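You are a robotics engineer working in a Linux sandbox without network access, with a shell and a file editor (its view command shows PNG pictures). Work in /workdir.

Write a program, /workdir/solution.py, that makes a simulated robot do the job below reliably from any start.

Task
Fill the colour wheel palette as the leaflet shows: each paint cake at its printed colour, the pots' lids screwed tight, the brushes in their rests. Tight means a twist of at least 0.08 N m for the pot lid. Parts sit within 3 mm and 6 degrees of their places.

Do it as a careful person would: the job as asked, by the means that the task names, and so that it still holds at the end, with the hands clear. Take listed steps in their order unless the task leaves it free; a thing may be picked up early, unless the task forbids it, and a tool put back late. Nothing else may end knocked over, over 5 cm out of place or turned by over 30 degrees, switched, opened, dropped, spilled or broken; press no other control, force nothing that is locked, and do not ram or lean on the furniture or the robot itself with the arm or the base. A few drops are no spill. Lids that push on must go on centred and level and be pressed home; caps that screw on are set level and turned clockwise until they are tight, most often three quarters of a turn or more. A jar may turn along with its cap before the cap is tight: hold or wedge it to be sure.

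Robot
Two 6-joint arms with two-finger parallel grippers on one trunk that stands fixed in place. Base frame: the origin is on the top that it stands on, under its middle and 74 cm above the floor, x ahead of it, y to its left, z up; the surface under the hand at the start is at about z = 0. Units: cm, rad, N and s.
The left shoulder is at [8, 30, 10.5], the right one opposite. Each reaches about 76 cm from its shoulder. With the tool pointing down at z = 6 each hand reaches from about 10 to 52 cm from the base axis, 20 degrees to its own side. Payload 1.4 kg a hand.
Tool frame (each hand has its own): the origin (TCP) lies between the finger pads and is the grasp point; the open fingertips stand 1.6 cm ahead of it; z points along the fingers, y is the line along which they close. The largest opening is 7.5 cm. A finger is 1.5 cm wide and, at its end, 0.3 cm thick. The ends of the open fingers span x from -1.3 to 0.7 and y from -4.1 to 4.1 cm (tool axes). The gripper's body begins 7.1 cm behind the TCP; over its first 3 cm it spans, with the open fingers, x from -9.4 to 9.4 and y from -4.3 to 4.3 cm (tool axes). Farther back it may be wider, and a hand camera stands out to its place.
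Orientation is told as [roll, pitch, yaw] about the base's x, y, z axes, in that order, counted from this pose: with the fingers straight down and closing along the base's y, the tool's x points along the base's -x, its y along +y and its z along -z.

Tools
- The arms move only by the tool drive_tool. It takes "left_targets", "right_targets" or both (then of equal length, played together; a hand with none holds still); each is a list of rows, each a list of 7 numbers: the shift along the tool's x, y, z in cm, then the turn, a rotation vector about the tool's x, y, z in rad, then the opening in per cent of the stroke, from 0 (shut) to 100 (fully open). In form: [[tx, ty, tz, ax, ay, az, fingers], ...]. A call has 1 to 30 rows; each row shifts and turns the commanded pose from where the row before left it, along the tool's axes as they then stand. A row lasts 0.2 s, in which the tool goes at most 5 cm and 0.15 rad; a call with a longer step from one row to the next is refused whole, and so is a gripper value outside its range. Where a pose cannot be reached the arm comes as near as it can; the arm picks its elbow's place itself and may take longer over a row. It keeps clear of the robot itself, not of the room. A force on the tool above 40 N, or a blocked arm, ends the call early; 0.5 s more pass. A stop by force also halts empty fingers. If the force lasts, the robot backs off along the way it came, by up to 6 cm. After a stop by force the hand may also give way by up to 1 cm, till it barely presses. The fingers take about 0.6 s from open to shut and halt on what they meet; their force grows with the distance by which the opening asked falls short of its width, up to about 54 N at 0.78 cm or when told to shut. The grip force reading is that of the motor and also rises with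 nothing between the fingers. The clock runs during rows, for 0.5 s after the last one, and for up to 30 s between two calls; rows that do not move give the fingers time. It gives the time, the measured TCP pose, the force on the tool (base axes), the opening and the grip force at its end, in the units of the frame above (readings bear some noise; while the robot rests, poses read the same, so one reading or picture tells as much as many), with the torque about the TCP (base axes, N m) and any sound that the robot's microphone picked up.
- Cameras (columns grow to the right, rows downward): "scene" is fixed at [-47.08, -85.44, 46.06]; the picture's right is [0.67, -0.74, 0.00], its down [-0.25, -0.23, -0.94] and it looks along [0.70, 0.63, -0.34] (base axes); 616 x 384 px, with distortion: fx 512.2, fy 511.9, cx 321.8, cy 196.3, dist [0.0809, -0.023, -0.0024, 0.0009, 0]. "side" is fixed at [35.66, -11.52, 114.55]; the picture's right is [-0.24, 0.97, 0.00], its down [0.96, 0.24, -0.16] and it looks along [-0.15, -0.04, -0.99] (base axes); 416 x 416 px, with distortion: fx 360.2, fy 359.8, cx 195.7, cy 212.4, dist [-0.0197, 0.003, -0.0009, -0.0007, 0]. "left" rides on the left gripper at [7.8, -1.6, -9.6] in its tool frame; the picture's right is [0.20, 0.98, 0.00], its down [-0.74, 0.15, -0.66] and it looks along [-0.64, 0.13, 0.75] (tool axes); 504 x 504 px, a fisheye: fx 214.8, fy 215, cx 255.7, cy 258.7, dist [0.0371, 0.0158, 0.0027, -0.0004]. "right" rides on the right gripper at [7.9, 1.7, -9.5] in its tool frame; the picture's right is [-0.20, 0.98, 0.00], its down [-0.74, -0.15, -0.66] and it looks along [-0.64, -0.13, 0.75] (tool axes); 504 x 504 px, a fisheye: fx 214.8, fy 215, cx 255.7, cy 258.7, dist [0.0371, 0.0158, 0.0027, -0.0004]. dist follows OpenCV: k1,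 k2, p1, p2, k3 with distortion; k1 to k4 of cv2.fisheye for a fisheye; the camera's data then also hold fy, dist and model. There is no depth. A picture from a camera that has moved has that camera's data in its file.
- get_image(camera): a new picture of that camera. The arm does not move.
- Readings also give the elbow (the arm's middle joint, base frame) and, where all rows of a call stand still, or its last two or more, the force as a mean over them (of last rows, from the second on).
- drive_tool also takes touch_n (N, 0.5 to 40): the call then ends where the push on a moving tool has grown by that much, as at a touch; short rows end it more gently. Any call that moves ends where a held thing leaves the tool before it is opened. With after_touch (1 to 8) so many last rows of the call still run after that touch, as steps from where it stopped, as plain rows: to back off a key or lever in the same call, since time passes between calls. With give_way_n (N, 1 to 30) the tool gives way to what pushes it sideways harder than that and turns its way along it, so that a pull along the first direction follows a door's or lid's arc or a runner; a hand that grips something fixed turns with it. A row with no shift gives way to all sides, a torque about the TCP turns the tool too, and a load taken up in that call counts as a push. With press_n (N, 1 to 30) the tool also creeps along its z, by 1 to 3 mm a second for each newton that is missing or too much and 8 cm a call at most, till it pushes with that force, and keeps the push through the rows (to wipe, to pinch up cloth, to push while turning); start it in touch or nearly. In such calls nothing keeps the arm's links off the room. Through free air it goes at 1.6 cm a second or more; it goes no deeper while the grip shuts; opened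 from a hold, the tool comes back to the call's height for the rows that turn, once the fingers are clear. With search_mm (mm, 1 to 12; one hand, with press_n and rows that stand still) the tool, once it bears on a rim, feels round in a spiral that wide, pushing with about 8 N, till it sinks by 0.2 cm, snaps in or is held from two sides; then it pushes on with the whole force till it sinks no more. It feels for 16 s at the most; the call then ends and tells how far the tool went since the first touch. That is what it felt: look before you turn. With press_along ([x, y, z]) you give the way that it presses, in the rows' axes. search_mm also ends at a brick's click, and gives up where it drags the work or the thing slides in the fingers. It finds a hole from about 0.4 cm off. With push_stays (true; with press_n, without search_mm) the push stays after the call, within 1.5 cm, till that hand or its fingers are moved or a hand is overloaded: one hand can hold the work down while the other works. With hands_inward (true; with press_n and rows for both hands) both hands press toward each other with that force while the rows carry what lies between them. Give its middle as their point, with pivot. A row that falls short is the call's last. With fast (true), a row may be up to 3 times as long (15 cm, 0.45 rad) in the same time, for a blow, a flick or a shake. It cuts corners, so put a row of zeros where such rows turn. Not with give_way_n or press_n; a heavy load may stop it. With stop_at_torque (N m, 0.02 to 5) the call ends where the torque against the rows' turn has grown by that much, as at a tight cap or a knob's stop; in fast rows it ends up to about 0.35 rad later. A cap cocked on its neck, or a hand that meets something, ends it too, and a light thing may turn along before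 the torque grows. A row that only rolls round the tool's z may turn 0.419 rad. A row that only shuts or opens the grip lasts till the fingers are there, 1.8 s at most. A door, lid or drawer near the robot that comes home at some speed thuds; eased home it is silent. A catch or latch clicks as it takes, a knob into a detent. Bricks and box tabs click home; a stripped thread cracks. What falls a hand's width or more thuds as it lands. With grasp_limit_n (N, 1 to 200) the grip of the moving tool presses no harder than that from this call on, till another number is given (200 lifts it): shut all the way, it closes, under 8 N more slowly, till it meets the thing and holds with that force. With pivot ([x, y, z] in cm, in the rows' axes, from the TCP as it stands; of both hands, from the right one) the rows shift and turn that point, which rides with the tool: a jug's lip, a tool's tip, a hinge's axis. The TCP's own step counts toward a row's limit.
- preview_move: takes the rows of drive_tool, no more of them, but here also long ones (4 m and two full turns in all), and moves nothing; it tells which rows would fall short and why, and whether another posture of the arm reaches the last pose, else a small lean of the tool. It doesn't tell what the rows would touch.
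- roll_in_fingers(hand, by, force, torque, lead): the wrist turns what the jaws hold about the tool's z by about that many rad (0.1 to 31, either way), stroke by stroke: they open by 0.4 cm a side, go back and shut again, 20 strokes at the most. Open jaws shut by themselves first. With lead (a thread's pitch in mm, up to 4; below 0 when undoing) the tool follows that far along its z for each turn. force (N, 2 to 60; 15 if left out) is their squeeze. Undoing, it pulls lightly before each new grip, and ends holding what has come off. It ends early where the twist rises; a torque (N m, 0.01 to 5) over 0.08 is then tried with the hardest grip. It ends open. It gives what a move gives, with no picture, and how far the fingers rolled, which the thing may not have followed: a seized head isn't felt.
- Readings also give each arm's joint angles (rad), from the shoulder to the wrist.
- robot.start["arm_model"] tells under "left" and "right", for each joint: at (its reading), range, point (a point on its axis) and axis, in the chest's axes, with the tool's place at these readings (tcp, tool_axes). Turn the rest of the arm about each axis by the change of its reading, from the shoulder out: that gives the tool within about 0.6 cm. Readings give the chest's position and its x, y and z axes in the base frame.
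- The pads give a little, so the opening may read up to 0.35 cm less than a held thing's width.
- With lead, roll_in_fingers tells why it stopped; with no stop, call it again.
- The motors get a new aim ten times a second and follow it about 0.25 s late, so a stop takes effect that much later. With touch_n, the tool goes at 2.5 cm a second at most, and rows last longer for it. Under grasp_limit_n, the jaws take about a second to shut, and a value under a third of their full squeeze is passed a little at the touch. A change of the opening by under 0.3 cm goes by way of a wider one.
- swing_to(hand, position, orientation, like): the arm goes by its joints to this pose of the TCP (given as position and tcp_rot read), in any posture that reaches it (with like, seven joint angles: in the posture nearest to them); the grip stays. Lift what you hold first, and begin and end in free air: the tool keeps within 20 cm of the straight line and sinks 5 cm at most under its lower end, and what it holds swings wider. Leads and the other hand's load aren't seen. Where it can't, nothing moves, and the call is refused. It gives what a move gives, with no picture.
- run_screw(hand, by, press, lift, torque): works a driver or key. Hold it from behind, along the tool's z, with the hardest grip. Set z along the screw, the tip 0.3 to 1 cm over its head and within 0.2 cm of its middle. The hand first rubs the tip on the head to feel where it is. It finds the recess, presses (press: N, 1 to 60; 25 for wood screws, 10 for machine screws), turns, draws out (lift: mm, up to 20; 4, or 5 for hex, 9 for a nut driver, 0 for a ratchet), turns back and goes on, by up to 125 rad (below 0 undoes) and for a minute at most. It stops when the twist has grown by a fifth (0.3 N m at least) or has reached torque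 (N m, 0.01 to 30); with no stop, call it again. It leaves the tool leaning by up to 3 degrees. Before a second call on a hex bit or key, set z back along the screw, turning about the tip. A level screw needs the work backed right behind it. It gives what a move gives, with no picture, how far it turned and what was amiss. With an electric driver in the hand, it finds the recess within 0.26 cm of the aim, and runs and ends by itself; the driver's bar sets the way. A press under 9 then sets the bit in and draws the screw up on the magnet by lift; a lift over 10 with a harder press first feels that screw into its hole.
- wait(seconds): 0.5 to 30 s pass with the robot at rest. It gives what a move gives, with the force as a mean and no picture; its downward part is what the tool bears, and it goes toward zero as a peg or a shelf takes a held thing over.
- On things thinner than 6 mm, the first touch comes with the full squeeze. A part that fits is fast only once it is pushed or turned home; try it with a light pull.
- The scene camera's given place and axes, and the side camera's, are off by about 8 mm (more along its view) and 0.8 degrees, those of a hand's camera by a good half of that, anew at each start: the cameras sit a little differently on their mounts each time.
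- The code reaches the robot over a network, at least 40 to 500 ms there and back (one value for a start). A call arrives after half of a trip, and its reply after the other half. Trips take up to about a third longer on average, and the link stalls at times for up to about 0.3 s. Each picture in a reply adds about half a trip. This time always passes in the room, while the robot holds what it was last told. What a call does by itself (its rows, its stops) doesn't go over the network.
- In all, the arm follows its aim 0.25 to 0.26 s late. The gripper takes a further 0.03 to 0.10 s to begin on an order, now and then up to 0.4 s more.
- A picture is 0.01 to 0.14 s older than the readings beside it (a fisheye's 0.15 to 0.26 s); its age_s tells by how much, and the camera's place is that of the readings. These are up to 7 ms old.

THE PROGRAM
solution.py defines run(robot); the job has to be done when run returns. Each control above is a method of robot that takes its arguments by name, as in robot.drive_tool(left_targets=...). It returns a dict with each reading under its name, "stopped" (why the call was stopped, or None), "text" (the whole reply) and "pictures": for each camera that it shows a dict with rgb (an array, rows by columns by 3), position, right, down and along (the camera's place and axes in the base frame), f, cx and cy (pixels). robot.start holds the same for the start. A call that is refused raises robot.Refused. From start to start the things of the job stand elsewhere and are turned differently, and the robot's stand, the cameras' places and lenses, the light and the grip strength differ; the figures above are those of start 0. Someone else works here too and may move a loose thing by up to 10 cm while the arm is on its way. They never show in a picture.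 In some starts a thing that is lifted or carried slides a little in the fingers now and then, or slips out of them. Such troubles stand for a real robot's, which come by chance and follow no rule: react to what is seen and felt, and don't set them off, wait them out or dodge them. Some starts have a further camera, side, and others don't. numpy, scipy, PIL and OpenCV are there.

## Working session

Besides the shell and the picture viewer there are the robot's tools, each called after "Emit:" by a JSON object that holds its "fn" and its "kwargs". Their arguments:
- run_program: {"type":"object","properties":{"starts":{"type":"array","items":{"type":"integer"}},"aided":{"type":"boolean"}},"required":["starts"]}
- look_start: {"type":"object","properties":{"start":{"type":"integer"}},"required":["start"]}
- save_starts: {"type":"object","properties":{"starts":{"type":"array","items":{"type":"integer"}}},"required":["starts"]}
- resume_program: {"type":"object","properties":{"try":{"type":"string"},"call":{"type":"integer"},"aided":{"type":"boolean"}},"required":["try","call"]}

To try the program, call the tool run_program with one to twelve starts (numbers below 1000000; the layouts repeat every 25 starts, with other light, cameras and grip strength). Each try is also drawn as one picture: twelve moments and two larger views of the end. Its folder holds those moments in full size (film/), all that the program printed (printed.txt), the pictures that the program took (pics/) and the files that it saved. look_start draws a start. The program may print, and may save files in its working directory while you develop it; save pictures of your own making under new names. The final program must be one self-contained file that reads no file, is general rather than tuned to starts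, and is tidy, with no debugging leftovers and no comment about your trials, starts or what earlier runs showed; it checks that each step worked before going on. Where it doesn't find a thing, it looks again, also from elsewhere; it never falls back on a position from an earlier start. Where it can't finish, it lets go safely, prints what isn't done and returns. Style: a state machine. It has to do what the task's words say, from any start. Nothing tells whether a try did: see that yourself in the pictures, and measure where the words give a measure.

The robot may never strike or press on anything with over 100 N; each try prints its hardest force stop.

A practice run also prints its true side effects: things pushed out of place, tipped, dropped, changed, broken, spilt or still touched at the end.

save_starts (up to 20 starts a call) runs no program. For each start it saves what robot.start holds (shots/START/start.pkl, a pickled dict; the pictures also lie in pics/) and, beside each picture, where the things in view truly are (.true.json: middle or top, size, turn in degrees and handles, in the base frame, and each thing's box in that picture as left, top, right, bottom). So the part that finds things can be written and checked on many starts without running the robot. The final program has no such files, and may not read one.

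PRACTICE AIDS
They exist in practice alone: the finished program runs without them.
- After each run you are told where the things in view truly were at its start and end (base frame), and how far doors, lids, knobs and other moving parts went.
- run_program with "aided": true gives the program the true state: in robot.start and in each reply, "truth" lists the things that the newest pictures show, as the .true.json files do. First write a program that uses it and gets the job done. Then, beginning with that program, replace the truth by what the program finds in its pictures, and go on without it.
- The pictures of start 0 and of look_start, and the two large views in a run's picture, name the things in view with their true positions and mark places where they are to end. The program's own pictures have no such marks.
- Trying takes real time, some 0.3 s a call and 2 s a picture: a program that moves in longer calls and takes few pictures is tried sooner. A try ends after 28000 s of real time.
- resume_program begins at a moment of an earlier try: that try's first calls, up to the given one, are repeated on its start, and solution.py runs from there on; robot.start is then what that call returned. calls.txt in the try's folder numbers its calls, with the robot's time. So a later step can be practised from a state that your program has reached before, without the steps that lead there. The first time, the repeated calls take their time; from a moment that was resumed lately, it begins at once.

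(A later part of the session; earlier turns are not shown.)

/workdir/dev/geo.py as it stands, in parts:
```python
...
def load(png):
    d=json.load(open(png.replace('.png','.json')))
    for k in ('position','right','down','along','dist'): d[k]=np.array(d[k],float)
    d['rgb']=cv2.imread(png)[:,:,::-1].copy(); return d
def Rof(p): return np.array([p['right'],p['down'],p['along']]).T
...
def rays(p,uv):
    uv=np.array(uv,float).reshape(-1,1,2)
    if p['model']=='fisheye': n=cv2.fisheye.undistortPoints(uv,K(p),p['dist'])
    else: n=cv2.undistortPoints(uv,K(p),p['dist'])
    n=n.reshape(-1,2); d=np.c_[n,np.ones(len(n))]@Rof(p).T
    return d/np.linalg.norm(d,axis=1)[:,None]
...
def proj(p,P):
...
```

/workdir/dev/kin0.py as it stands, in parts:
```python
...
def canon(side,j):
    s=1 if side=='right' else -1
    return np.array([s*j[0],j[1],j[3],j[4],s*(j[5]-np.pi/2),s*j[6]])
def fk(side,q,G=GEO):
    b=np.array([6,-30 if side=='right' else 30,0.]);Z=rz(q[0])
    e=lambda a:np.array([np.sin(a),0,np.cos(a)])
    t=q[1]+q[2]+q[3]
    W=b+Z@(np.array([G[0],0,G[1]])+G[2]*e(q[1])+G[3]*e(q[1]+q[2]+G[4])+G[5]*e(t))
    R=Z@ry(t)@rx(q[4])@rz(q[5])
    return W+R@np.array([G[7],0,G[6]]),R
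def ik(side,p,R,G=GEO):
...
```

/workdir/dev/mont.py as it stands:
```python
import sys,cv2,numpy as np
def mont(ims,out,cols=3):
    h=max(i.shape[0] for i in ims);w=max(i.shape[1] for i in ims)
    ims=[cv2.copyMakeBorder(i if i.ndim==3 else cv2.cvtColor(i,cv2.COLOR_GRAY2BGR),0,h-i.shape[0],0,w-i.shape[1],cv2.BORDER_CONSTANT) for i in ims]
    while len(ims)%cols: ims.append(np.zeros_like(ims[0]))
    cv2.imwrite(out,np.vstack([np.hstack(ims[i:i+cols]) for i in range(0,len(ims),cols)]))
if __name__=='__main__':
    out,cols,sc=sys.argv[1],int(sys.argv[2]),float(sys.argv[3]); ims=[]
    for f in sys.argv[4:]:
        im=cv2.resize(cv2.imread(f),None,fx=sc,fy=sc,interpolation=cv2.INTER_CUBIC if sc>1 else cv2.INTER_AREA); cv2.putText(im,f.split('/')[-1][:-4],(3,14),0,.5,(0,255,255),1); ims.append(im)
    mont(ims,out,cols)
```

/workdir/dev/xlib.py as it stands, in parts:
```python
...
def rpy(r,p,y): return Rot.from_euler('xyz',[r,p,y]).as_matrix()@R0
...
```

View /workdir/v/a.png

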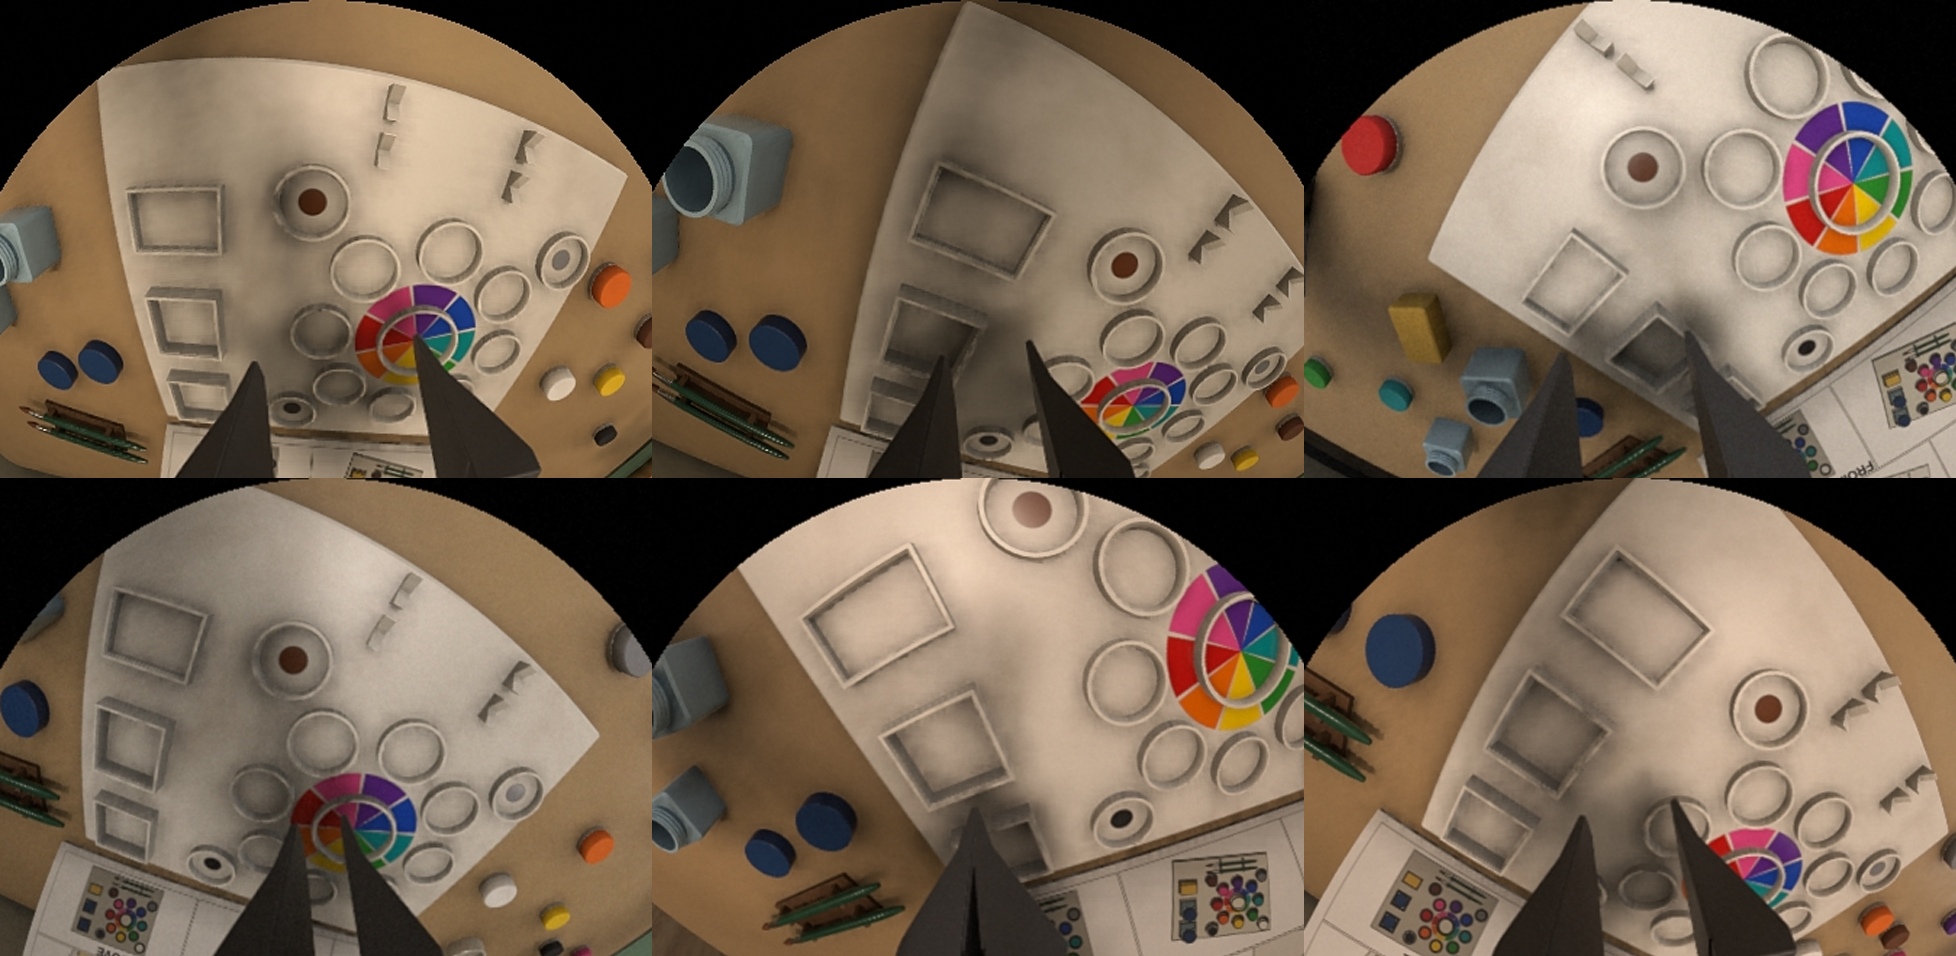

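```bash
cd /workdir; mkdir -p src; cat > src/a_head.py <<'EOF'
"""Fill the colour wheel palette as its leaflet shows."""
import itertools
import math

import cv2
import numpy as np
from scipy.optimize import least_squares
from scipy.spatial.transform import Rotation

# ------------------------------------------------------------------ geometry (cm, rad)

UP = np.array([0.0, 0.0, 1.0])
TOOL_DOWN = np.diag([-1.0, 1.0, -1.0])


def turn(vector):
    return Rotation.from_rotvec(vector).as_matrix()


def turn_of(matrix):
    return Rotation.from_matrix(matrix).as_rotvec()


def about(axis, angle):
    """Rotation matrices about a coordinate axis, for any array of angles."""
    angle = np.asarray(angle, float)
    i, j = (axis + 1) % 3, (axis + 2) % 3
    m = np.zeros(angle.shape + (3, 3))
    m[..., axis, axis] = 1.0
    m[..., i, i] = m[..., j, j] = np.cos(angle)
    m[..., j, i] = np.sin(angle)
    m[..., i, j] = -m[..., j, i]
    return m


def pose(position=(0.0, 0.0, 0.0), rotation=None):
    position = np.asarray(position, float)
    rotation = np.eye(3) if rotation is None else rotation
    m = np.zeros(np.broadcast_shapes(position.shape[:-1], rotation.shape[:-2]) + (4, 4))
    m[..., :3, :3], m[..., :3, 3], m[..., 3, 3] = rotation, position, 1.0
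    return m


def flat(x, y, z=0.0, yaw=0.0):
    return pose((x, y, z), about(2, yaw))


def inv(m):
    return np.linalg.inv(m)


def carry(m, points):
    """Points of a pose's frame, in the frame that the pose is given in."""
    return np.asarray(points, float) @ m[:3, :3].T + m[:3, 3]


def shifted(m, shift):
    m = m.copy()
    m[..., :3, 3] += shift
    return m


def nudged(m, step):
    """A pose moved by a shift and a turn along its own axes."""
    return m @ pose(step[:3], turn(step[3:]))


def between(a, b):
    """The step that takes pose a to pose b."""
    m = inv(a) @ b
    return np.r_[m[:3, 3], turn_of(m[:3, :3])]


def yaw_of(m):
    return math.atan2(m[1, 0] - m[0, 1], m[0, 0] + m[1, 1])


def tilt_of(m):
    return math.acos(np.clip(m[2, 2], -1.0, 1.0))


def wrapped(angle, period=2 * math.pi):
    return (angle + period / 2) % period - period / 2


def norm(v):
    return np.linalg.norm(v, axis=-1)


def unit(v):
    return v / (norm(v)[..., None] + 1e-12)

EOF
cat > dev/ba.py <<'EOF'
import sys,pickle,glob; sys.path.insert(0,'/workdir/dev')
exec(open('/workdir/src/a_head.py').read())
import geo
from mont import mont
np.set_printoptions(linewidth=200,suppress=True,precision=3)
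P0=dict(th=1.0,cx=-4.9,cy=2.2,Rw=4.6,dri=2.85,dro=3.15,dh=.6,R=7.2,ri=1.95,ro=2.2,h=.6,cd=8.8,dot=.8,px=11.7,py1=10.,py2=2.2,pi=2.35,po=2.6,ph=1.6,sx=11.7,sy=-5.3,sa=2.7,sb=1.8,sw=.25,sh=.8,gap=.1)
def model(p):
    P=[];N=[];K=[];S=[]   # N: in-plane normal pointing to the brighter side
    def circ(x,y,z,r,sg,kind,n):
        a=(np.arange(n)+.5)*2*np.pi/n;e=np.c_[np.cos(a),np.sin(a),0*a];P.append([x,y,z]+r*e);N.append(sg*e);K.append([kind]*n)
    def rect(x,y,z,a,b,sg,kind,n):
        t=np.linspace(-.88,.88,n)
        for s in(1,-1):
            P.append(np.c_[x+s*a+0*t,y+b*t,z+0*t]);N.append(np.tile([s*sg,0,0],(n,1)));P.append(np.c_[x+a*t,y+s*b+0*t,z+0*t]);N.append(np.tile([0,s*sg,0],(n,1)));K.append([kind]*2*n)
    th=p['th'];cx,cy=p['cx'],p['cy']
    circ(cx,cy,th,p['Rw'],1,1,48)
    circ(cx,cy,th+p['dh'],p['dri'],1,1,32);circ(cx,cy,th+p['dh'],p['dro'],-1,1,32)
    for k in range(8):
        a=k*np.pi/4;x,y=cx+p['R']*np.cos(a),cy+p['R']*np.sin(a)
        circ(x,y,th+p['h'],p['ri'],1,0,24);circ(x,y,th+p['h'],p['ro'],-1,0,24)
        a+=np.pi/8;e=np.array([np.cos(a),np.sin(a),0]);n=np.array([-e[1],e[0],0])
        for r in (1.2,1.6,2.,3.9,4.3):
            for s in(1,-1): P.append([[cx,cy,th]+r*e+s*n*p['gap']*r/4]);N.append([-s*n]);K.append([1])
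    for sx in(1,-1):
        for sy in(1,-1):
            x,y=cx+sx*p['cd'],cy+sy*p['cd'];circ(x,y,th+p['h'],p['ri'],1,0,24);circ(x,y,th+p['h'],p['ro'],-1,0,24)
            if (sx,sy)!=(-1,1): circ(x,y,th,p['dot'],1,1,12)
    for y in(p['py1'],p['py2']): rect(p['px'],y,th+p['ph'],p['pi'],p['pi'],1,0,8);rect(p['px'],y,th+p['ph'],p['po'],p['po'],-1,0,8)
    rect(p['sx'],p['sy'],th+p['sh'],p['sa'],p['sb'],1,0,8);rect(p['sx'],p['sy'],th+p['sh'],p['sa']+p['sw'],p['sb']+p['sw'],-1,0,8)
    rect(0,0,th,16.5,14.2,-1,1,36)
    return np.vstack(P),np.vstack(N).astype(float),np.concatenate(K)
def prj(v,T,P):
    q=dict(v);q['position']=T[:3,3];q['right'],q['down'],q['along']=T[:3,:3].T;return geo.proj(q,P)
def match(v,T,P,N,W,sig):
    uv=prj(v,T,P);tg=prj(v,T,P+.02*np.cross(N,UP))-uv;n=unit(np.c_[-tg[:,1],tg[:,0]]);n*=np.sign(((prj(v,T,P+.02*N)-uv)*n).sum(1))[:,None]
    k=np.arange(-W-1,W+1.01,.5);S=(uv[:,None]+k[None,:,None]*n[:,None]).astype('f4')
    g=cv2.remap(v['L'],S[...,0],S[...,1],cv2.INTER_CUBIC);d=(g[:,2:]-g[:,:-2])/(g.mean(1)[:,None]+20);k=k[1:-1]
    pk=(d[:,1:-1]>d[:,:-2])&(d[:,1:-1]>=d[:,2:])&(d[:,1:-1]>.012)
    sub=k[1:-1]+.25*(d[:,:-2]-d[:,2:])/np.minimum(d[:,:-2]-2*d[:,1:-1]+d[:,2:],-1e-6)
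    sc=pk*np.minimum(d[:,1:-1],.08)*np.exp(-np.clip(sub,-50,50)**2/2/sig**2);j=sc.argmax(1);i=np.arange(len(j))
    ui=np.clip(uv.round().astype(int),0,503)
    ok=(sc[i,j]>.002)&(np.hypot(uv[:,0]-v['cx'],uv[:,1]-v['cy'])<243)&(uv[:,1]<330)&(v['dark'][ui[:,1],ui[:,0]]==0)
    return ok,uv+sub[i,j][:,None]*n,n,np.minimum(d[:,1:-1][i,j]/.06,1)
def fitT(v,T,P,N,sch):
    for W,sig in sch:
        ok,tg,n,w=match(v,T,P,N,W,sig)
        f=lambda x:(((prj(v,T@pose(x[:3],turn(x[3:])),P[ok])-tg[ok])*n[ok]).sum(1)*np.sqrt(w[ok]))
        s=least_squares(f,np.zeros(6),loss='cauchy',f_scale=sig/3,x_scale=[1,1,1,.05,.05,.05],max_nfev=8);T=nudged(T,s.x)
    return T,(np.abs(s.fun)<.7).sum(),ok.sum()
def loadviews(run):
    L=pickle.load(open(run+'/log.pkl','rb'));pal=[t for t in L[0][2]['truth'] if 'palette' in t['name']][0]
    Tp=flat(*pal['centre'][:2],0,np.radians(pal['yaw']));fs=[f for f in sorted(glob.glob(run+'/pics/*.png')) if '000_' not in f];out=[];last=None
    for n,kw,r in L:
        if n=='drive_tool': last=r
        if n=='get_image':
            f=fs[len(out)];v=geo.load(f);v['f_']=f;v['side']=kw['camera'];v['read']=last;v['Tp']=Tp
            g=cv2.cvtColor(v['rgb'],cv2.COLOR_RGB2GRAY).astype('f4');v['L']=cv2.GaussianBlur(v['rgb'].min(2).astype('f4')*.5+g*.5,(0,0),.6)
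            m=((g<np.percentile(g[20:220,100:400],70)*.4)&(np.ptp(v['rgb'],axis=2)<25)).astype('u1');m[:225]=0;v['dark']=cv2.dilate(cv2.morphologyEx(m,cv2.MORPH_OPEN,np.ones((3,3))),np.ones((9,9)))
            v['T0']=inv(Tp)@pose(v['position'],Rotation.from_matrix(geo.Rof(v)).as_matrix());out.append(v)
    return out
def draw(v,T,P,s=1.5):
    im=cv2.resize(v['rgb'][:340,:,::-1],None,fx=s,fy=s,interpolation=cv2.INTER_CUBIC)
    for u in prj(v,T,P): cv2.circle(im,tuple(((u+.5)*s-.5).round().astype(int)),0,(0,0,255),1)
    return im
if __name__=='__main__':
    V=sum([loadviews(f'/workdir/runs/005_start{s}') for s in(0,4,5,10)],[])
    p=dict(P0);P,N,K=model(p);SCH=[(14,8),(10,5),(8,4),(6,3),(4,2),(3,1.5),(2,1)]
    for v in V:
        best=None
        for dx in (0,-1.2,1.2):
          for dy in (0,-1.2,1.2):
            r=fitT(v,shifted(v['T0'],[dx,dy,0]),P[::2],N[::2],SCH)
            if best is None or r[1]>best[1]: best=r
          if best[1]>.7*best[2] and best[1]>200: break
        v['T']=best[0]
    names=list(p)
    for it,(W,sig) in enumerate([(5,3),(4,2),(3,1.5),(3,1.5),(2,1),(2,1)]):
        P,N,K=model(p);dP=[(model({**p,k:p[k]+.01})[0]-P)/.01 for k in names];A=np.eye(len(names))*1;b=np.zeros(len(names));q=[]
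        for v in V:
            v['T'],a,c=fitT(v,v['T'],P,N,[(W,sig)]*2);T=v['T'];v['q']=(a,c)
            if a<.5*c: continue
            ok,tg,n,w=match(v,T,P,N,W,sig);f=lambda T,X:((prj(v,T,X[ok])-tg[ok])*n[ok]).sum(1);r=f(T,P)
            w=w[ok]/(1+(r/(sig/2))**2);J=np.array([(f(nudged(T,e*1e-4),P)-r)/1e-4 for e in np.eye(6)]+[(f(T,P+d*1e-3)-r)/1e-3 for d in dP]).T
            H=J.T@(J*w[:,None]);g=J.T@(w*r);M=H[6:,:6]@np.linalg.inv(H[:6,:6]);A+=H[6:,6:]-M@H[:6,6:];b+=g[6:]-M@g[:6];q.append(np.median(abs(r)))
        x=-np.linalg.solve(A,b);p={k:p[k]+d for k,d in zip(names,x)};print(len(q),np.mean(q),{k:round(float(a),2) for k,a in p.items()})
    pickle.dump((p,[{k:a for k,a in v.items() if k not in('L','dark','rgb')} for v in V]),open('/workdir/dev/ba.pkl','wb'))
    P=model(p)[0];mont([draw(v,v['T'],P,1.3) for v in V[3::15]],'/workdir/v/a.png',3);print([v['q'] for v in V][:22])
EOF
time python3 dev/ba.py | tail -3
```

```text
88 0.27336138207137045 {'th': 1.01, 'cx': -5.01, 'cy': 2.26, 'Rw': 4.72, 'dri': 2.83, 'dro': 3.11, 'dh': 0.71, 'R': 7.26, 'ri': 1.96, 'ro': 2.19, 'h': 0.71, 'cd': 8.87, 'dot': 0.8, 'px': 11.92, 'py1': 10.1, 'py2': 2.25, 'pi': 2.35, 'po': 2.6, 'ph': 1.42, 'sx': 11.91, 'sy': -5.19, 'sa': 2.77, 'sb': 1.87, 'sw': 0.22, 'sh': 0.81, 'gap': 0.16}
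88 0.27033835801538475 {'th': 1.01, 'cx': -5.02, 'cy': 2.27, 'Rw': 4.72, 'dri': 2.83, 'dro': 3.11, 'dh': 0.71, 'R': 7.26, 'ri': 1.96, 'ro': 2.19, 'h': 0.71, 'cd': 8.87, 'dot': 0.8, 'px': 11.92, 'py1': 10.11, 'py2': 2.26, 'pi': 2.35, 'po': 2.6, 'ph': 1.42, 'sx': 11.91, 'sy': -5.19, 'sa': 2.77, 'sb': 1.87, 'sw': 0.22, 'sh': 0.81, 'gap': 0.16}
[(np.int64(648), np.int64(773)), (np.int64(694), np.int64(740)), (np.int64(647), np.int64(726)), (np.int64(722), np.int64(780)), (np.int64(438), np.int64(543)), (np.int64(744), np.int64(825)), (np.int64(823), np.int64(871)), (np.int64(801), np.int64(876)), (np.int64(557), np.int64(671)), (np.int64(752), np.int64(838)), (np.int64(777), np.int64(872)), (np.int64(693), np.int64(772)), (np.int64(679), np.int64(734)), (np.int64(735), np.int64(795)), (np.int64(626), np.int64(693)), (np.int64(725), np.int64(780)), (np.int64(613), np.int64(834)), (np.int64(497), np.int64(713)), (np.int64(728), np.int64(869)), (np.int64(428), np.int64(591)), (np.int64(709), np.int64(816)), (np.int64(603), np.int64(755))]
real	0m36.072s
user	0m35.853s
sys	0m0.328s
```

View /workdir/v/a.png

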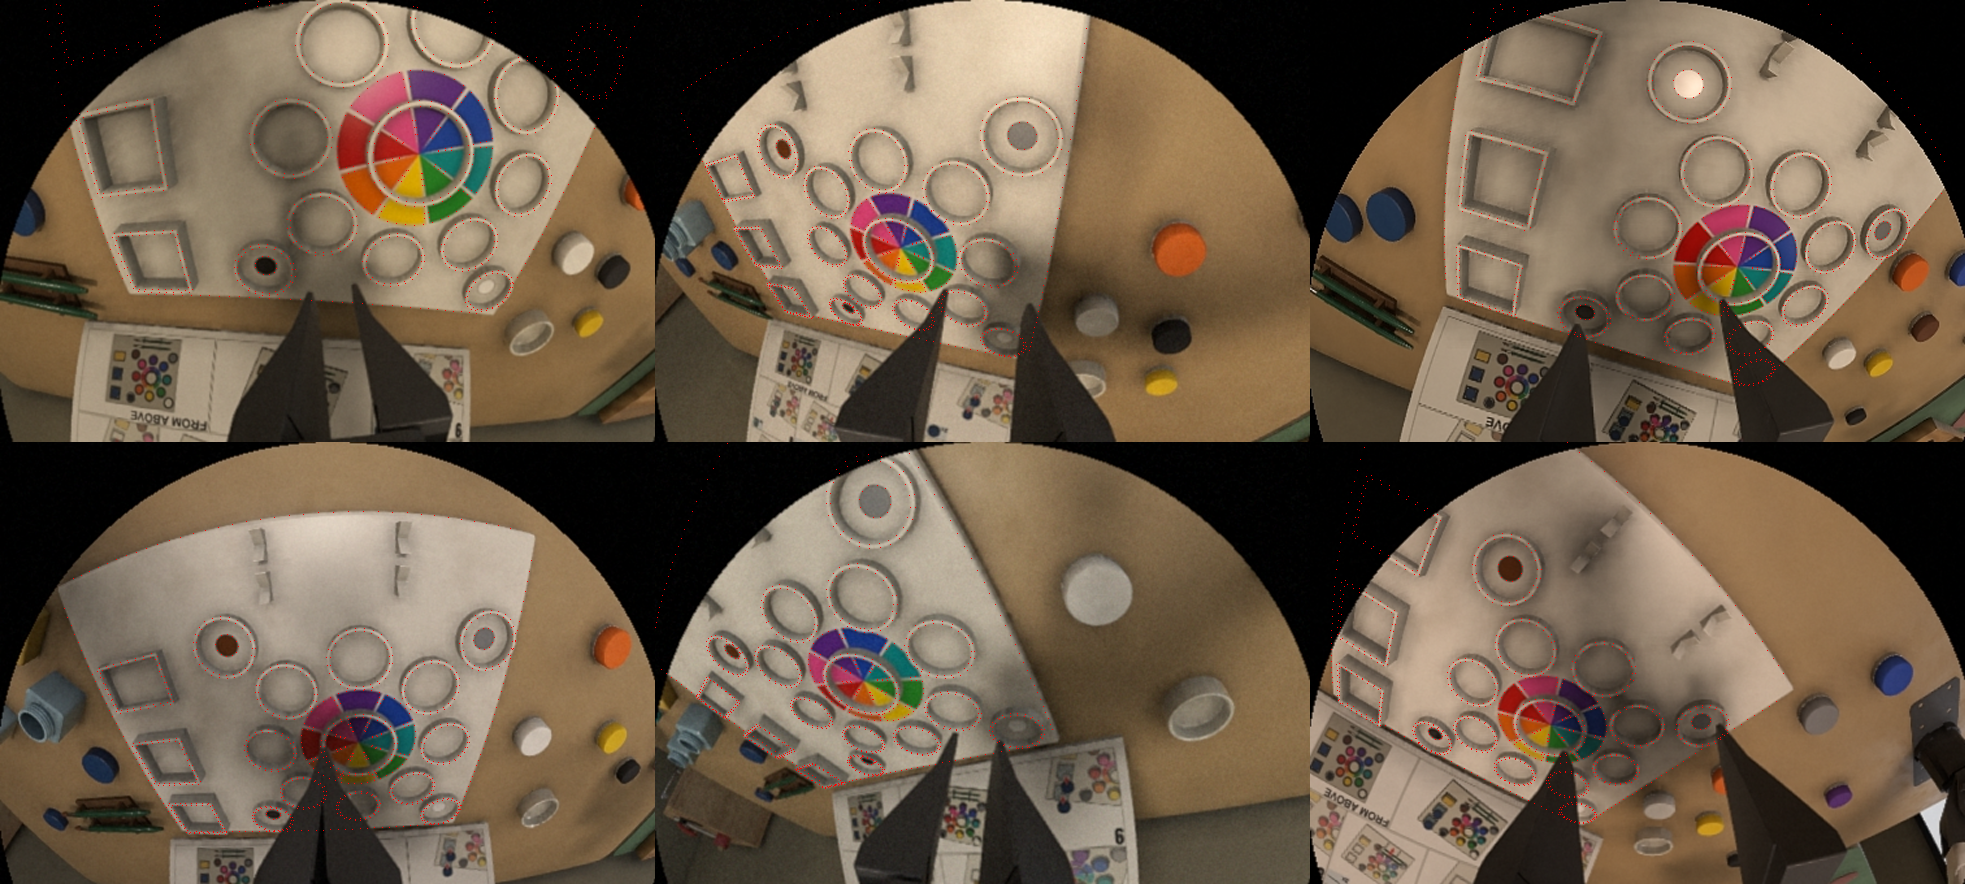

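```bash
cd /workdir; cat > dev/err.py <<'EOF'
from ba import *
import kin0
from xlib import rpy
p,VV=pickle.load(open('/workdir/dev/ba.pkl','rb'))
p.update(th=1.2,cx=-5.,cy=2.2,Rw=4.68,dri=2.82,dro=3.09,dh=.7,R=7.2,ri=1.94,ro=2.17,h=.7,cd=8.8,px=11.8,py1=10.,py2=2.2,pi=2.34,po=2.57,ph=1.4,sx=11.8,sy=-5.2,sa=2.74,sb=1.85,sw=.23,sh=.8)
P,N,K=model(p);P[-144:,:2]*=.993
V=sum([loadviews(f'/workdir/runs/005_start{s}') for s in(0,4,5,10)],[])
for v,w in zip(V,VV):
    best=None
    for T in [shifted(w['T'],[0,0,.2])]+[shifted(v['T0'],[dx,dy,0]) for dx in(-1,0,1) for dy in (-1,0,1)]:
        r=fitT(v,T,P,N,[(14,8),(10,5),(8,4),(6,3),(4,2),(3,1.5),(2,1),(2,1)] if best else [(4,2),(3,1.5),(2,1),(2,1)])
        if best is None or r[1]>best[1]: best=r
        if best[1]>.8*best[2]: break
    v['T']=best[0];v['q']=best[1:]
pickle.dump([{k:a for k,a in v.items() if k not in('L','dark','rgb')} for v in V],open('/workdir/dev/views.pkl','wb'))
for v in V[22:66]:
    s=v['side'];Tt=pose(v['read'][s+'_position'],rpy(*v['read'][s+'_tcp_rot']));M=inv(Tt)@v['Tp']@v['T0']
    e=between(Tt,v['Tp']@v['T']@inv(M));Z=about(2,kin0.canon(s,v['read'][s+'_joint angles'])[0]).T@Tt[:3,:3]
    print(s[0],'%.2f'%(v['q'][0]/v['q'][1]),(Z@e[:3]).round(2),np.degrees(Z@e[3:]).round(1),kin0.canon(s,v['read'][s+'_joint angles']).round(2))
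EOF
cd dev; python3 err.py
```

```text
r 0.95 [-1.33 -0.01  0.53] [-0.2  0.8 -0.8] [ 0.35  0.17  1.74  1.16 -0.01  0.  ]
r 0.88 [-1.26  0.21  0.53] [ 0.   0.7 -0.5] [ 0.21 -0.05  2.    1.14 -0.    0.1 ]
r 0.91 [-1.16 -0.36  0.52] [ 0.1  0.5 -0.7] [ 0.16  0.14  1.9   1.04 -0.   -0.47]
r 0.95 [-1.48 -0.13  0.25] [-0.2  0.9 -0.8] [ 0.46  0.45  1.32  1.13 -0.01 -0.  ]
r 0.89 [-1.17  0.69  0.55] [ 0.1  0.8 -0.6] [ 0.03 -0.13  2.19  1.02  0.    0.51]
r 0.86 [-0.97 -0.67  0.54] [ 0.   0.3 -1. ] [ 0.2   0.11  1.92  1.09 -0.   -0.65]
r 0.92 [-1.3  -0.07  0.44] [-0.1  0.7 -0.8] [ 0.27  0.04  1.9   1.12 -0.   -0.01]
r 0.85 [-0.98 -0.61  0.48] [ 0.2  0.5 -0.7] [ 0.11  0.39  1.6   1.06  0.01 -0.76]
r 0.93 [-1.26 -0.32  0.41] [-0.5  0.9 -0.7] [ 0.64  0.34  1.54  1.21  0.   -0.24]
r 0.90 [-1.47 -0.    0.2 ] [-0.4  1.  -0.5] [ 0.53  0.44  1.48  1.    0.   -0.01]
r 0.87 [-1.26 -0.47  0.46] [-0.5  0.9 -1. ] [ 0.6   0.05  2.03  1.    0.   -0.26]
r 0.95 [-1.27 -0.3   0.55] [-0.2  0.6 -0.7] [ 0.36  0.38  1.51  1.18  0.   -0.27]
r 0.89 [-1.36 -0.12  0.37] [-0.6  1.2 -0.7] [ 0.72  0.25  1.74  1.08 -0.   -0.01]
r 0.94 [-1.06 -0.58  0.57] [-0.3  0.6 -0.8] [ 0.38  0.3   1.69  1.13  0.   -0.52]
r 0.95 [-1.07 -0.99  0.31] [-0.2  0.7 -1. ] [ 0.64  0.32  1.51  1.12  0.01 -0.81]
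r 0.90 [-1.2  -0.22  0.41] [-0.8  1.1 -0.9] [ 0.79  0.3   1.59  1.25  0.01 -0.01]
l 0.59 [ 1.39 -1.4  -0.33] [ 5.1 -1.1 -0.6] [-0.96  0.44  1.46  1.02  0.01 -0.01]
l 0.60 [ 1.11 -0.47 -0.55] [ 0.8 -0.5  0.3] [-1.02  0.55  1.24  1.    0.    0.06]
l 0.55 [ 0.21 -1.92  0.65] [ 1.8  1.5 -1.7] [-0.86  0.55  1.26  0.84 -0.01  0.34]
l 0.65 [-0.83  1.51  0.76] [ 1.4  3.5 -1. ] [-0.94  0.48  1.45  0.97 -0.01  0.01]
l 0.55 [-1.3   1.55 -0.39] [-0.3  0.3 -1.2] [-0.96  0.46  1.37  1.17 -0.01 -0.27]
l 0.51 [-1.28  1.19 -0.57] [-1.1  1.2 -1.7] [-0.78  0.52  1.35  0.75  0.01 -0.41]
r 0.89 [-0.19  0.17 -0.18] [-1.5  0.4  1.9] [ 0.76  0.37  1.5   0.93 -0.01  0.01]
r 0.97 [-0.08  0.46 -0.08] [-1.1 -0.   2.6] [0.22 0.13 1.81 1.19 0.01 0.92]
r 0.94 [-0.35  0.12 -0.07] [-1.4  0.2  1.9] [0.34 0.38 1.46 1.07 0.01 0.04]
r 0.93 [-0.16  0.27 -0.08] [-1.   0.2  2.4] [0.62 0.38 1.48 1.26 0.01 0.  ]
r 0.90 [-0.02  0.41 -0.11] [-1.2  0.1  2.5] [0.62 0.38 1.46 1.26 0.01 0.53]
r 0.88 [-0.04  0.44 -0.21] [-2.4  0.1  1.8] [ 0.55  0.39  1.63  0.57 -0.04  0.82]
r 0.89 [-0.16  0.17 -0.17] [-1.2  0.3  2. ] [ 0.69  0.39  1.61  0.96 -0.01  0.01]
r 0.90 [-0.22  0.09 -0.06] [-1.   0.3  2. ] [ 0.7   0.43  1.4   1.18 -0.01 -0.19]
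r 0.91 [-0.15  0.09 -0.19] [-1.3  0.4  2.1] [ 0.75  0.42  1.49  1.02 -0.01  0.12]
r 0.92 [-0.25  0.27 -0.09] [-0.9  0.3  2.2] [ 0.43  0.42  1.5   1.14 -0.    0.  ]
r 0.92 [-0.01  0.23 -0.16] [-1.2  0.3  2.2] [ 0.57  0.38  1.58  1.11 -0.01  0.72]
r 0.91 [-0.18 -0.12 -0.04] [-1.   0.4  2.1] [ 0.87  0.18  1.73  1.14  0.   -0.92]
r 0.90 [-0.21  0.36 -0.08] [-0.9  0.   2.6] [ 0.38  0.17  1.78  1.14  0.   -0.01]
r 0.88 [-0.23  0.21 -0.06] [-0.9  0.1  2.3] [0.38 0.14 1.84 1.12 0.   0.1 ]
r 0.90 [ 0.    0.24 -0.16] [-1.7  0.2  2. ] [ 0.63  0.32  1.53  1.06 -0.02  0.88]
r 0.93 [-0.14  0.24 -0.03] [-0.8  0.1  2.2] [ 0.62  0.38  1.49  1.23 -0.01  0.01]
l 0.82 [-0.66  1.19 -0.03] [-2.   1.4  1.9] [-0.74  0.55  1.34  0.85  0.   -0.01]
l 0.75 [-0.51  0.91 -0.13] [-1.7  1.3  2.3] [-1.03  0.49  1.38  1.09  0.    0.31]
l 0.77 [-0.26  0.76 -0.02] [-1.9  1.1  2.2] [-0.86  0.4   1.44  1.13 -0.01  0.71]
l 0.84 [-0.6   0.91  0.07] [-1.9  1.3  1.6] [-0.67  0.44  1.4   0.91  0.    0.01]
l 0.78 [-0.42  0.99 -0.06] [-1.7  1.2  2.5] [-1.01  0.45  1.44  1.08  0.    0.55]
l 0.77 [-0.78  0.95 -0.09] [-1.5  1.2  2. ] [-0.95  0.45  1.4   1.1   0.   -0.27]
```

```bash
cd /workdir/dev; cat > err2.py <<'EOF'
from ba import *
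import kin0
from xlib import rpy
V=pickle.load(open('views.pkl','rb'))
G=[2.0659, 10.4354, 26.4219, 25.1582, -0.2408, 7.3467, 16.6598, 4.4039]
for st in range(4):
    W=[v for v in V[st*22:st*22+16] if v['q'][0]>.75*v['q'][1]];s='right'
    Tt=[pose(v['read'][s+'_position'],rpy(*v['read'][s+'_tcp_rot'])) for v in W];M=[inv(t)@v['Tp']@v['T0'] for t,v in zip(Tt,W)];Q=[kin0.ik(s,t[:3,3],t[:3,:3],G) for t in Tt]
    if st==0: print(M[0],M[5])
    for mode in ('mount','mount+pal','mount+pal+joints','+base'):
        sg=np.r_[[.6]*3,[.03]*3,np.array([1,1,1e-4,1e-6,1e-6,.03])*(1 if mode!='mount' else 1e-4),np.array([.03]*6)*(1 if 'joints' in mode or mode=='+base' else 1e-4)]
        if mode=='+base': sg[8:11]=.5,.02,.02
        def f(x,prior=True):
            x=x*sg;r=[]
            for v,q,m in zip(W,Q,M):
                T=pose(*kin0.fk(s,q+x[12:18],G))@pose(x[:3],turn(x[3:6]))
                e=between(T,nudged(v['Tp'],x[6:12])@v['T']@inv(m));r.append(e/np.r_[[.1]*3,[.004]*3] if prior else e)
            return np.r_[np.ravel(r),x/sg] if prior else np.array(r)
        o=least_squares(f,np.zeros(18));e=f(o.x,False);x=o.x*sg
        print(st,len(W),mode.ljust(18),e[:,:3].std(0).round(2),np.degrees(e[:,3:].std(0)).round(2),'|',x[:3].round(2),np.degrees(x[3:6]).round(1),x[6:9].round(2),np.degrees(x[9:12]).round(1),np.degrees(x[12:]).round(1))
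EOF
python3 err2.py
```

```text
[[-0.203 -0.739 -0.643  7.914]
 [ 0.979 -0.152 -0.134  1.535]
 [ 0.002 -0.656  0.754 -9.545]
 [ 0.     0.     0.     1.   ]] [[-0.205 -0.739 -0.642  7.937]
 [ 0.979 -0.155 -0.135  1.579]
 [ 0.    -0.656  0.755 -9.572]
 [ 0.     0.     0.     1.   ]]
0 16 mount              [0.13 0.08 0.04] [0.33 0.19 0.19] | [-0.47  0.02 -0.62] [ 0.1 -1.1 -1. ] [0. 0. 0.] [ 0.  0. -0.] [ 0. -0. -0. -0. -0. -0.]
0 16 mount+pal          [0.06 0.06 0.04] [0.33 0.19 0.19] | [-0.54 -0.2  -0.61] [ 0.1 -1.1 -0.6] [0.22 0.16 0.  ] [-0.  -0.  -0.4] [ 0. -0. -0. -0. -0. -0.]
0 16 mount+pal+joints   [0.06 0.06 0.03] [0.13 0.18 0.19] | [-0.52 -0.17 -0.43] [ 0.3 -0.6 -0.3] [0.03 0.21 0.  ] [-0.  0. -0.] [ 0.2 -0.3 -0.1 -0.2 -0.2 -0.4]
0 16 +base              [0.05 0.06 0.03] [0.07 0.12 0.19] | [-0.53 -0.17 -0.6 ] [ 0.3 -0.6 -0.3] [-0.03  0.06  0.03] [-0.7  0.2 -0.1] [ 0.1  0.1 -0.3  0.1 -0.6 -0.4]
1 16 mount              [0.09 0.11 0.06] [0.33 0.27 0.17] | [ 1.27  0.   -0.55] [0.2 0.8 0.7] [ 0. -0. -0.] [ 0. -0.  0.] [ 0.  0.  0.  0. -0.  0.]
1 16 mount+pal          [0.08 0.11 0.06] [0.33 0.27 0.17] | [ 1.29 -0.01 -0.55] [0.2 0.8 0.7] [ 0.03 -0.01  0.  ] [ 0.  0. -0.] [ 0.  0.  0.  0. -0.  0.]
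1 16 mount+pal+joints   [0.06 0.06 0.07] [0.23 0.22 0.17] | [ 1.15 -0.06 -0.73] [ 0.5 -0.   0.4] [ 0.1  -0.35  0.  ] [-0.   0.  -0.1] [-0.  -0.1  0.7  0.3 -0.2  0.4]
1 16 +base              [0.04 0.06 0.03] [0.07 0.08 0.17] | [ 1.12 -0.09 -0.95] [ 0.4 -0.   0.4] [ 0.09 -0.58 -0.01] [-1.2  0.1 -0.1] [-0.2  0.7  0.3  0.9 -0.6  0.3]
2 16 mount              [0.08 0.08 0.06] [0.21 0.47 0.17] | [0.24 0.19 0.09] [ 0.8 -0.  -2.3] [ 0. -0. -0.] [ 0. -0.  0.] [ 0.  0.  0.  0.  0. -0.]
2 16 mount+pal          [0.08 0.07 0.05] [0.2  0.44 0.17] | [0.3  0.14 0.07] [ 0.7  0.  -2.9] [ 0.09 -0.02  0.  ] [-0.   0.   0.6] [-0.  0.  0.  0.  0. -0.]
2 16 mount+pal+joints   [0.04 0.07 0.04] [0.09 0.11 0.17] | [ 0.24  0.27 -0.17] [-0.2 -0.2 -1.3] [ 0.3  -0.06  0.  ] [-0.   0.   0.2] [ 0.2  0.1  0.4 -0.1  1.  -1.1]
2 16 +base              [0.04 0.07 0.04] [0.08 0.1  0.17] | [ 0.23  0.26 -0.2 ] [-0.1 -0.2 -1.3] [ 0.28 -0.13  0.19] [-0.2  0.2  0.2] [ 0.1  0.1  0.1  0.4  0.7 -1.1]
3 16 mount              [0.22 0.2  0.07] [0.65 1.08 0.22] | [-0.14 -0.39  0.03] [ 1.7  0.7 -2.6] [-0. -0.  0.] [ 0.  0. -0.] [-0.  0.  0.  0.  0. -0.]
3 16 mount+pal          [0.12 0.15 0.07] [0.66 1.04 0.22] | [-0.03 -0.04  0.02] [ 1.6  0.7 -3.2] [-0.28 -0.33  0.  ] [-0.   0.   0.6] [-0.  0.  0.  0.  0. -0.]
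3 16 mount+pal+joints   [0.06 0.06 0.08] [0.18 0.14 0.23] | [-0.21  0.03 -0.48] [-0.4 -0.1 -0.9] [ 0.4  -0.56  0.  ] [-0.   0.  -0.4] [ 0.3 -0.2  1.4  0.   2.3 -0.9]
3 16 +base              [0.05 0.06 0.04] [0.1  0.08 0.22] | [-0.27 -0.02 -0.47] [-0.3 -0.3 -0.9] [ 0.43 -0.79  0.1 ] [-0.8  0.  -0.5] [ 0.2  0.2  0.8  1.1  1.7 -0.9]
```

```bash
cd /workdir; python3 - <<'EOF'
import sys,glob,cv2,numpy as np; sys.path.insert(0,'/workdir/dev')
from mont import mont
ims=[]
fs=sorted(glob.glob('/workdir/runs/005_start0/pics/*right.png'))[1:]
for k in (6,8,10):
    im=cv2.imread(fs[k]); im=(255*(im/255.)**.6).astype('u1')
    im=cv2.resize(im[215:425,85:435],None,fx=2.8,fy=2.8,interpolation=cv2.INTER_CUBIC); ims.append(im)
a=cv2.imread('/workdir/shots/1/pics/000_scene.png')[150:290,160:340];b=cv2.imread('/workdir/shots/6/pics/000_scene.png')[110:250,150:310]
ims.append(np.hstack([cv2.resize((255*(x/255.)**.5).astype('u1'),None,fx=2.8,fy=2.8,interpolation=cv2.INTER_CUBIC) for x in(a,b)]))
mont(ims,'/workdir/v/a.png',2)
EOF
```

```text
(no output)
```

View /workdir/v/a.png

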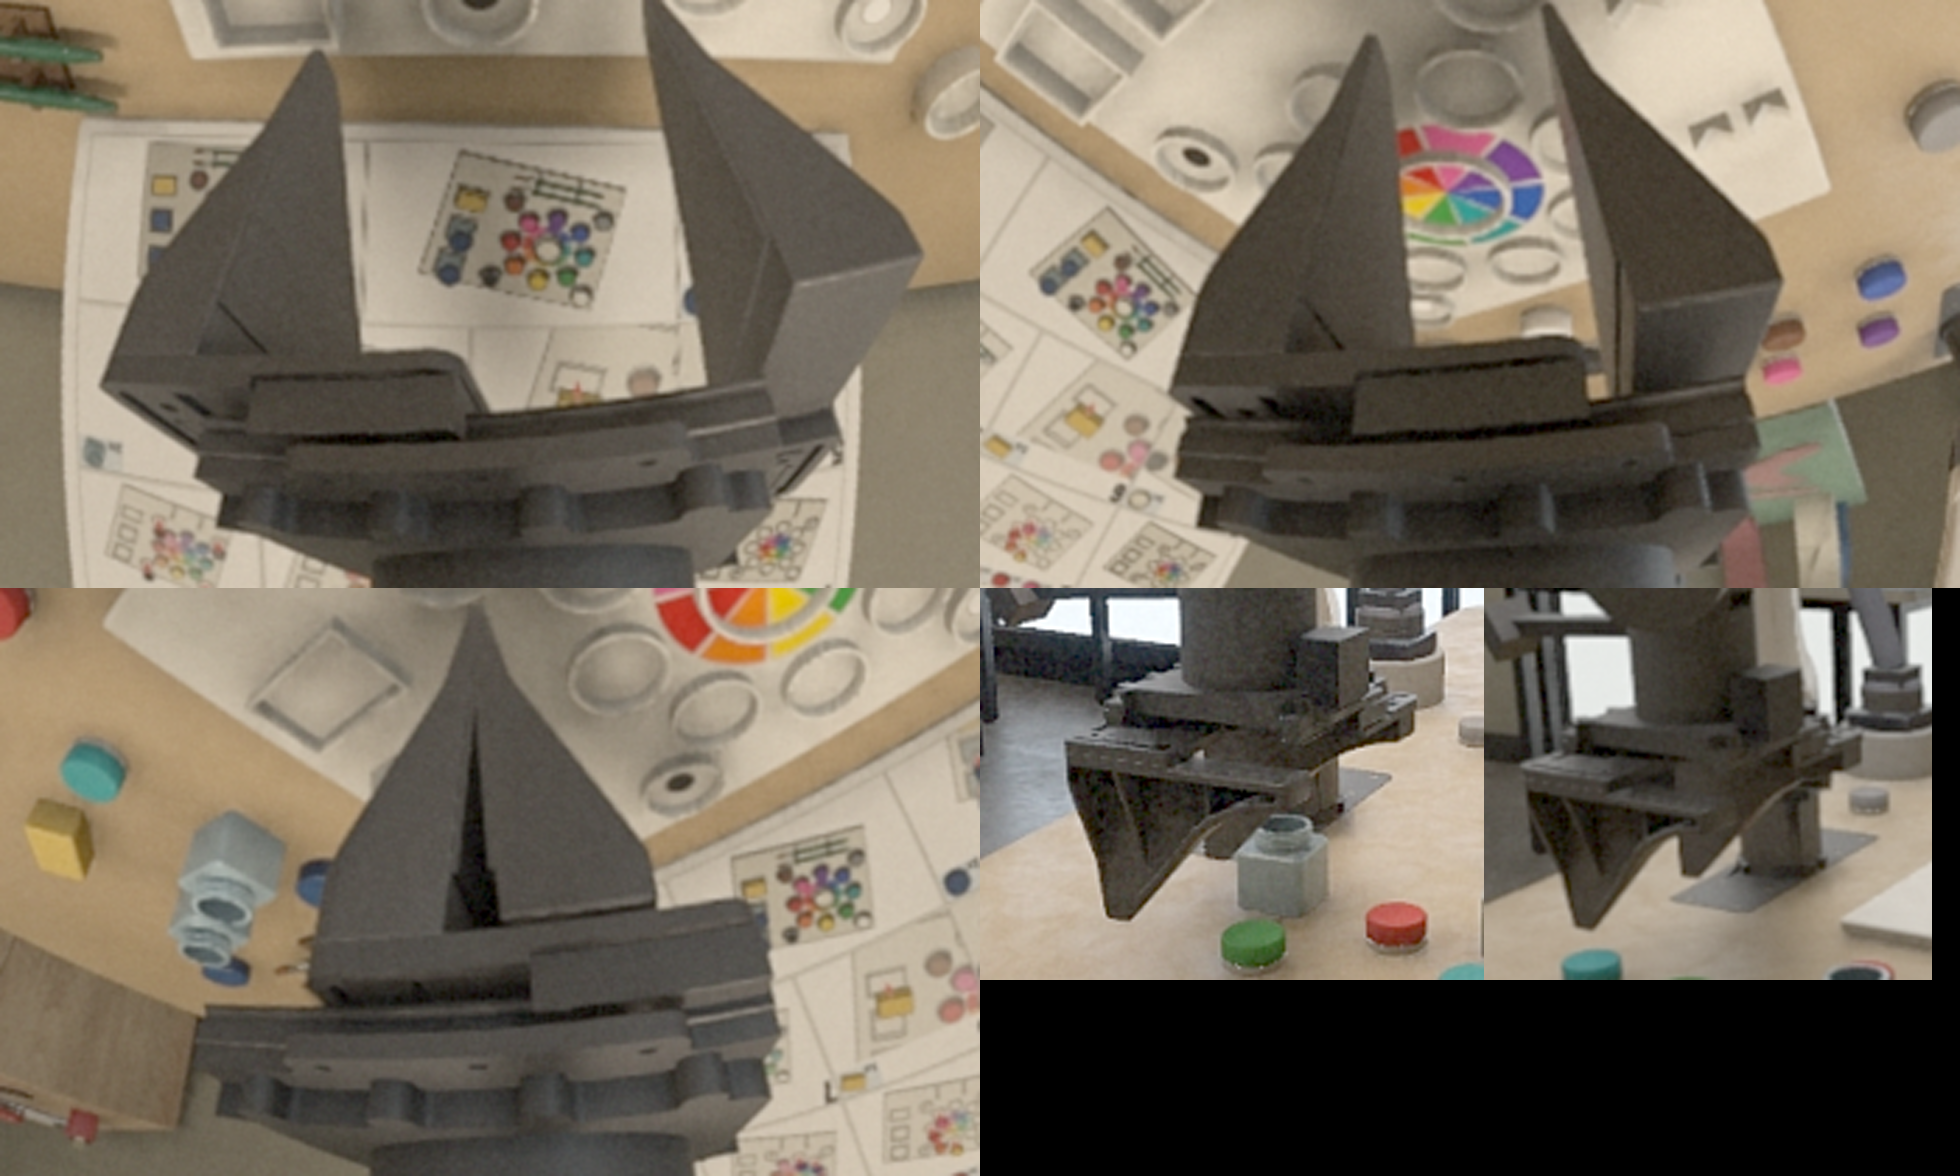

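```bash
cd /workdir/dev; cat > fing.py <<'EOF'
from ba import *
from xlib import rpy
def mount(v,r,s): return inv(pose(r[s+'_position'],rpy(*r[s+'_tcp_rot'])))@pose(v['position'],Rotation.from_matrix(geo.Rof(v)).as_matrix())
V=loadviews('/workdir/runs/005_start0')
def tri(obs,s):
    A=np.zeros((3,3));b=np.zeros(3)
    for k,u in obs:
        v=V[k];M=mount(v,v['read'],'right');q=dict(v);q['right'],q['down'],q['along']=M[:3,:3].T
        d=geo.rays(q,[(85+u[0]/2.8,215+u[1]/2.8)])[0];m=np.eye(3)-np.outer(d,d);A+=m;b+=m@(M[:3,3]-[0,s*v['read']['right_opening']/2,0])
    return np.linalg.solve(A,b)
if __name__=='__main__':
    print([V[k]['read']['right_opening'] for k in(6,8,10)])
    for n,s,o in [('tip+',1,[(6,(655,-2)),(8,(1548-980,3)),(10,(481,15))]),('knee+',1,[(6,(728,92)),(8,(1595-980,75)),(10,(520,104))]),('sh+',1,[(6,(903,213)),(8,(1765-980,233)),(10,(640,247))]),('cor+',1,[(6,(922,252)),(8,(1783-980,278)),(10,(657,315))]),('corin+',1,[(6,(797,285)),(8,(1632-980,307)),(10,(503,330))]),('back+',1,[(6,(645,20)),(8,(1541-980,22))]),('backup+',1,[(6,(708,385)),(8,(1607-980,392))]),
      ('tip-',-1,[(6,(318,50)),(8,(1372-980,33)),(10,(475,15))]),('knee-',-1,[(6,(265,135)),(8,(1330-980,120)),(10,(445,107))]),('sh-',-1,[(6,(152,255)),(8,(1212-980,272)),(10,(335,262))]),('back-',-1,[(6,(335,80)),(8,(1389-980,70))]),('backup-',-1,[(6,(360,350)),(8,(1415-980,345))])]:
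        print(n,tri(o,s))
    Ms=[]
    for i in range(33):
        r=pickle.load(open(f'/workdir/shots/{i}/start.pkl','rb'));Ms.append([np.r_[mount(r['pictures'][s],r,s)[:3,3],turn_of(mount(r['pictures'][s],r,s)[:3,:3]),r['pictures'][s]['f'],r['pictures'][s]['cx'],r['pictures'][s]['cy']] for s in('left','right')])
    print(np.mean(Ms,0),np.std(Ms,0))
EOF
python3 fing.py
```

```text
[7.46, 3.78, 0.0]
tip+ [1.213 0.278 1.653]
knee+ [ 1.186  0.86  -1.433]
sh+ [ 1.323  2.431 -5.007]
cor+ [ 1.085  2.509 -5.687]
corin+ [ 1.157  0.525 -5.731]
back+ [ 0.978 -0.017  1.207]
backup+ [-5.12   0.324 -4.25 ]
tip- [1.312 0.164 1.611]
knee- [ 1.199 -0.409 -1.1  ]
sh- [ 0.987 -2.113 -4.063]
back- [0.007 0.069 2.077]
backup- [-4.54  -0.213 -2.727]
[[  7.818  -1.634  -9.637  -0.599  -0.488   1.304 214.8   255.7   258.7  ]
 [  7.795   1.639  -9.653  -0.515  -0.633   1.69  214.8   255.7   258.7  ]] [[0.045 0.044 0.014 0.001 0.001 0.001 0.    0.    0.   ]
 [0.103 0.093 0.036 0.001 0.001 0.001 0.    0.    0.   ]]
```

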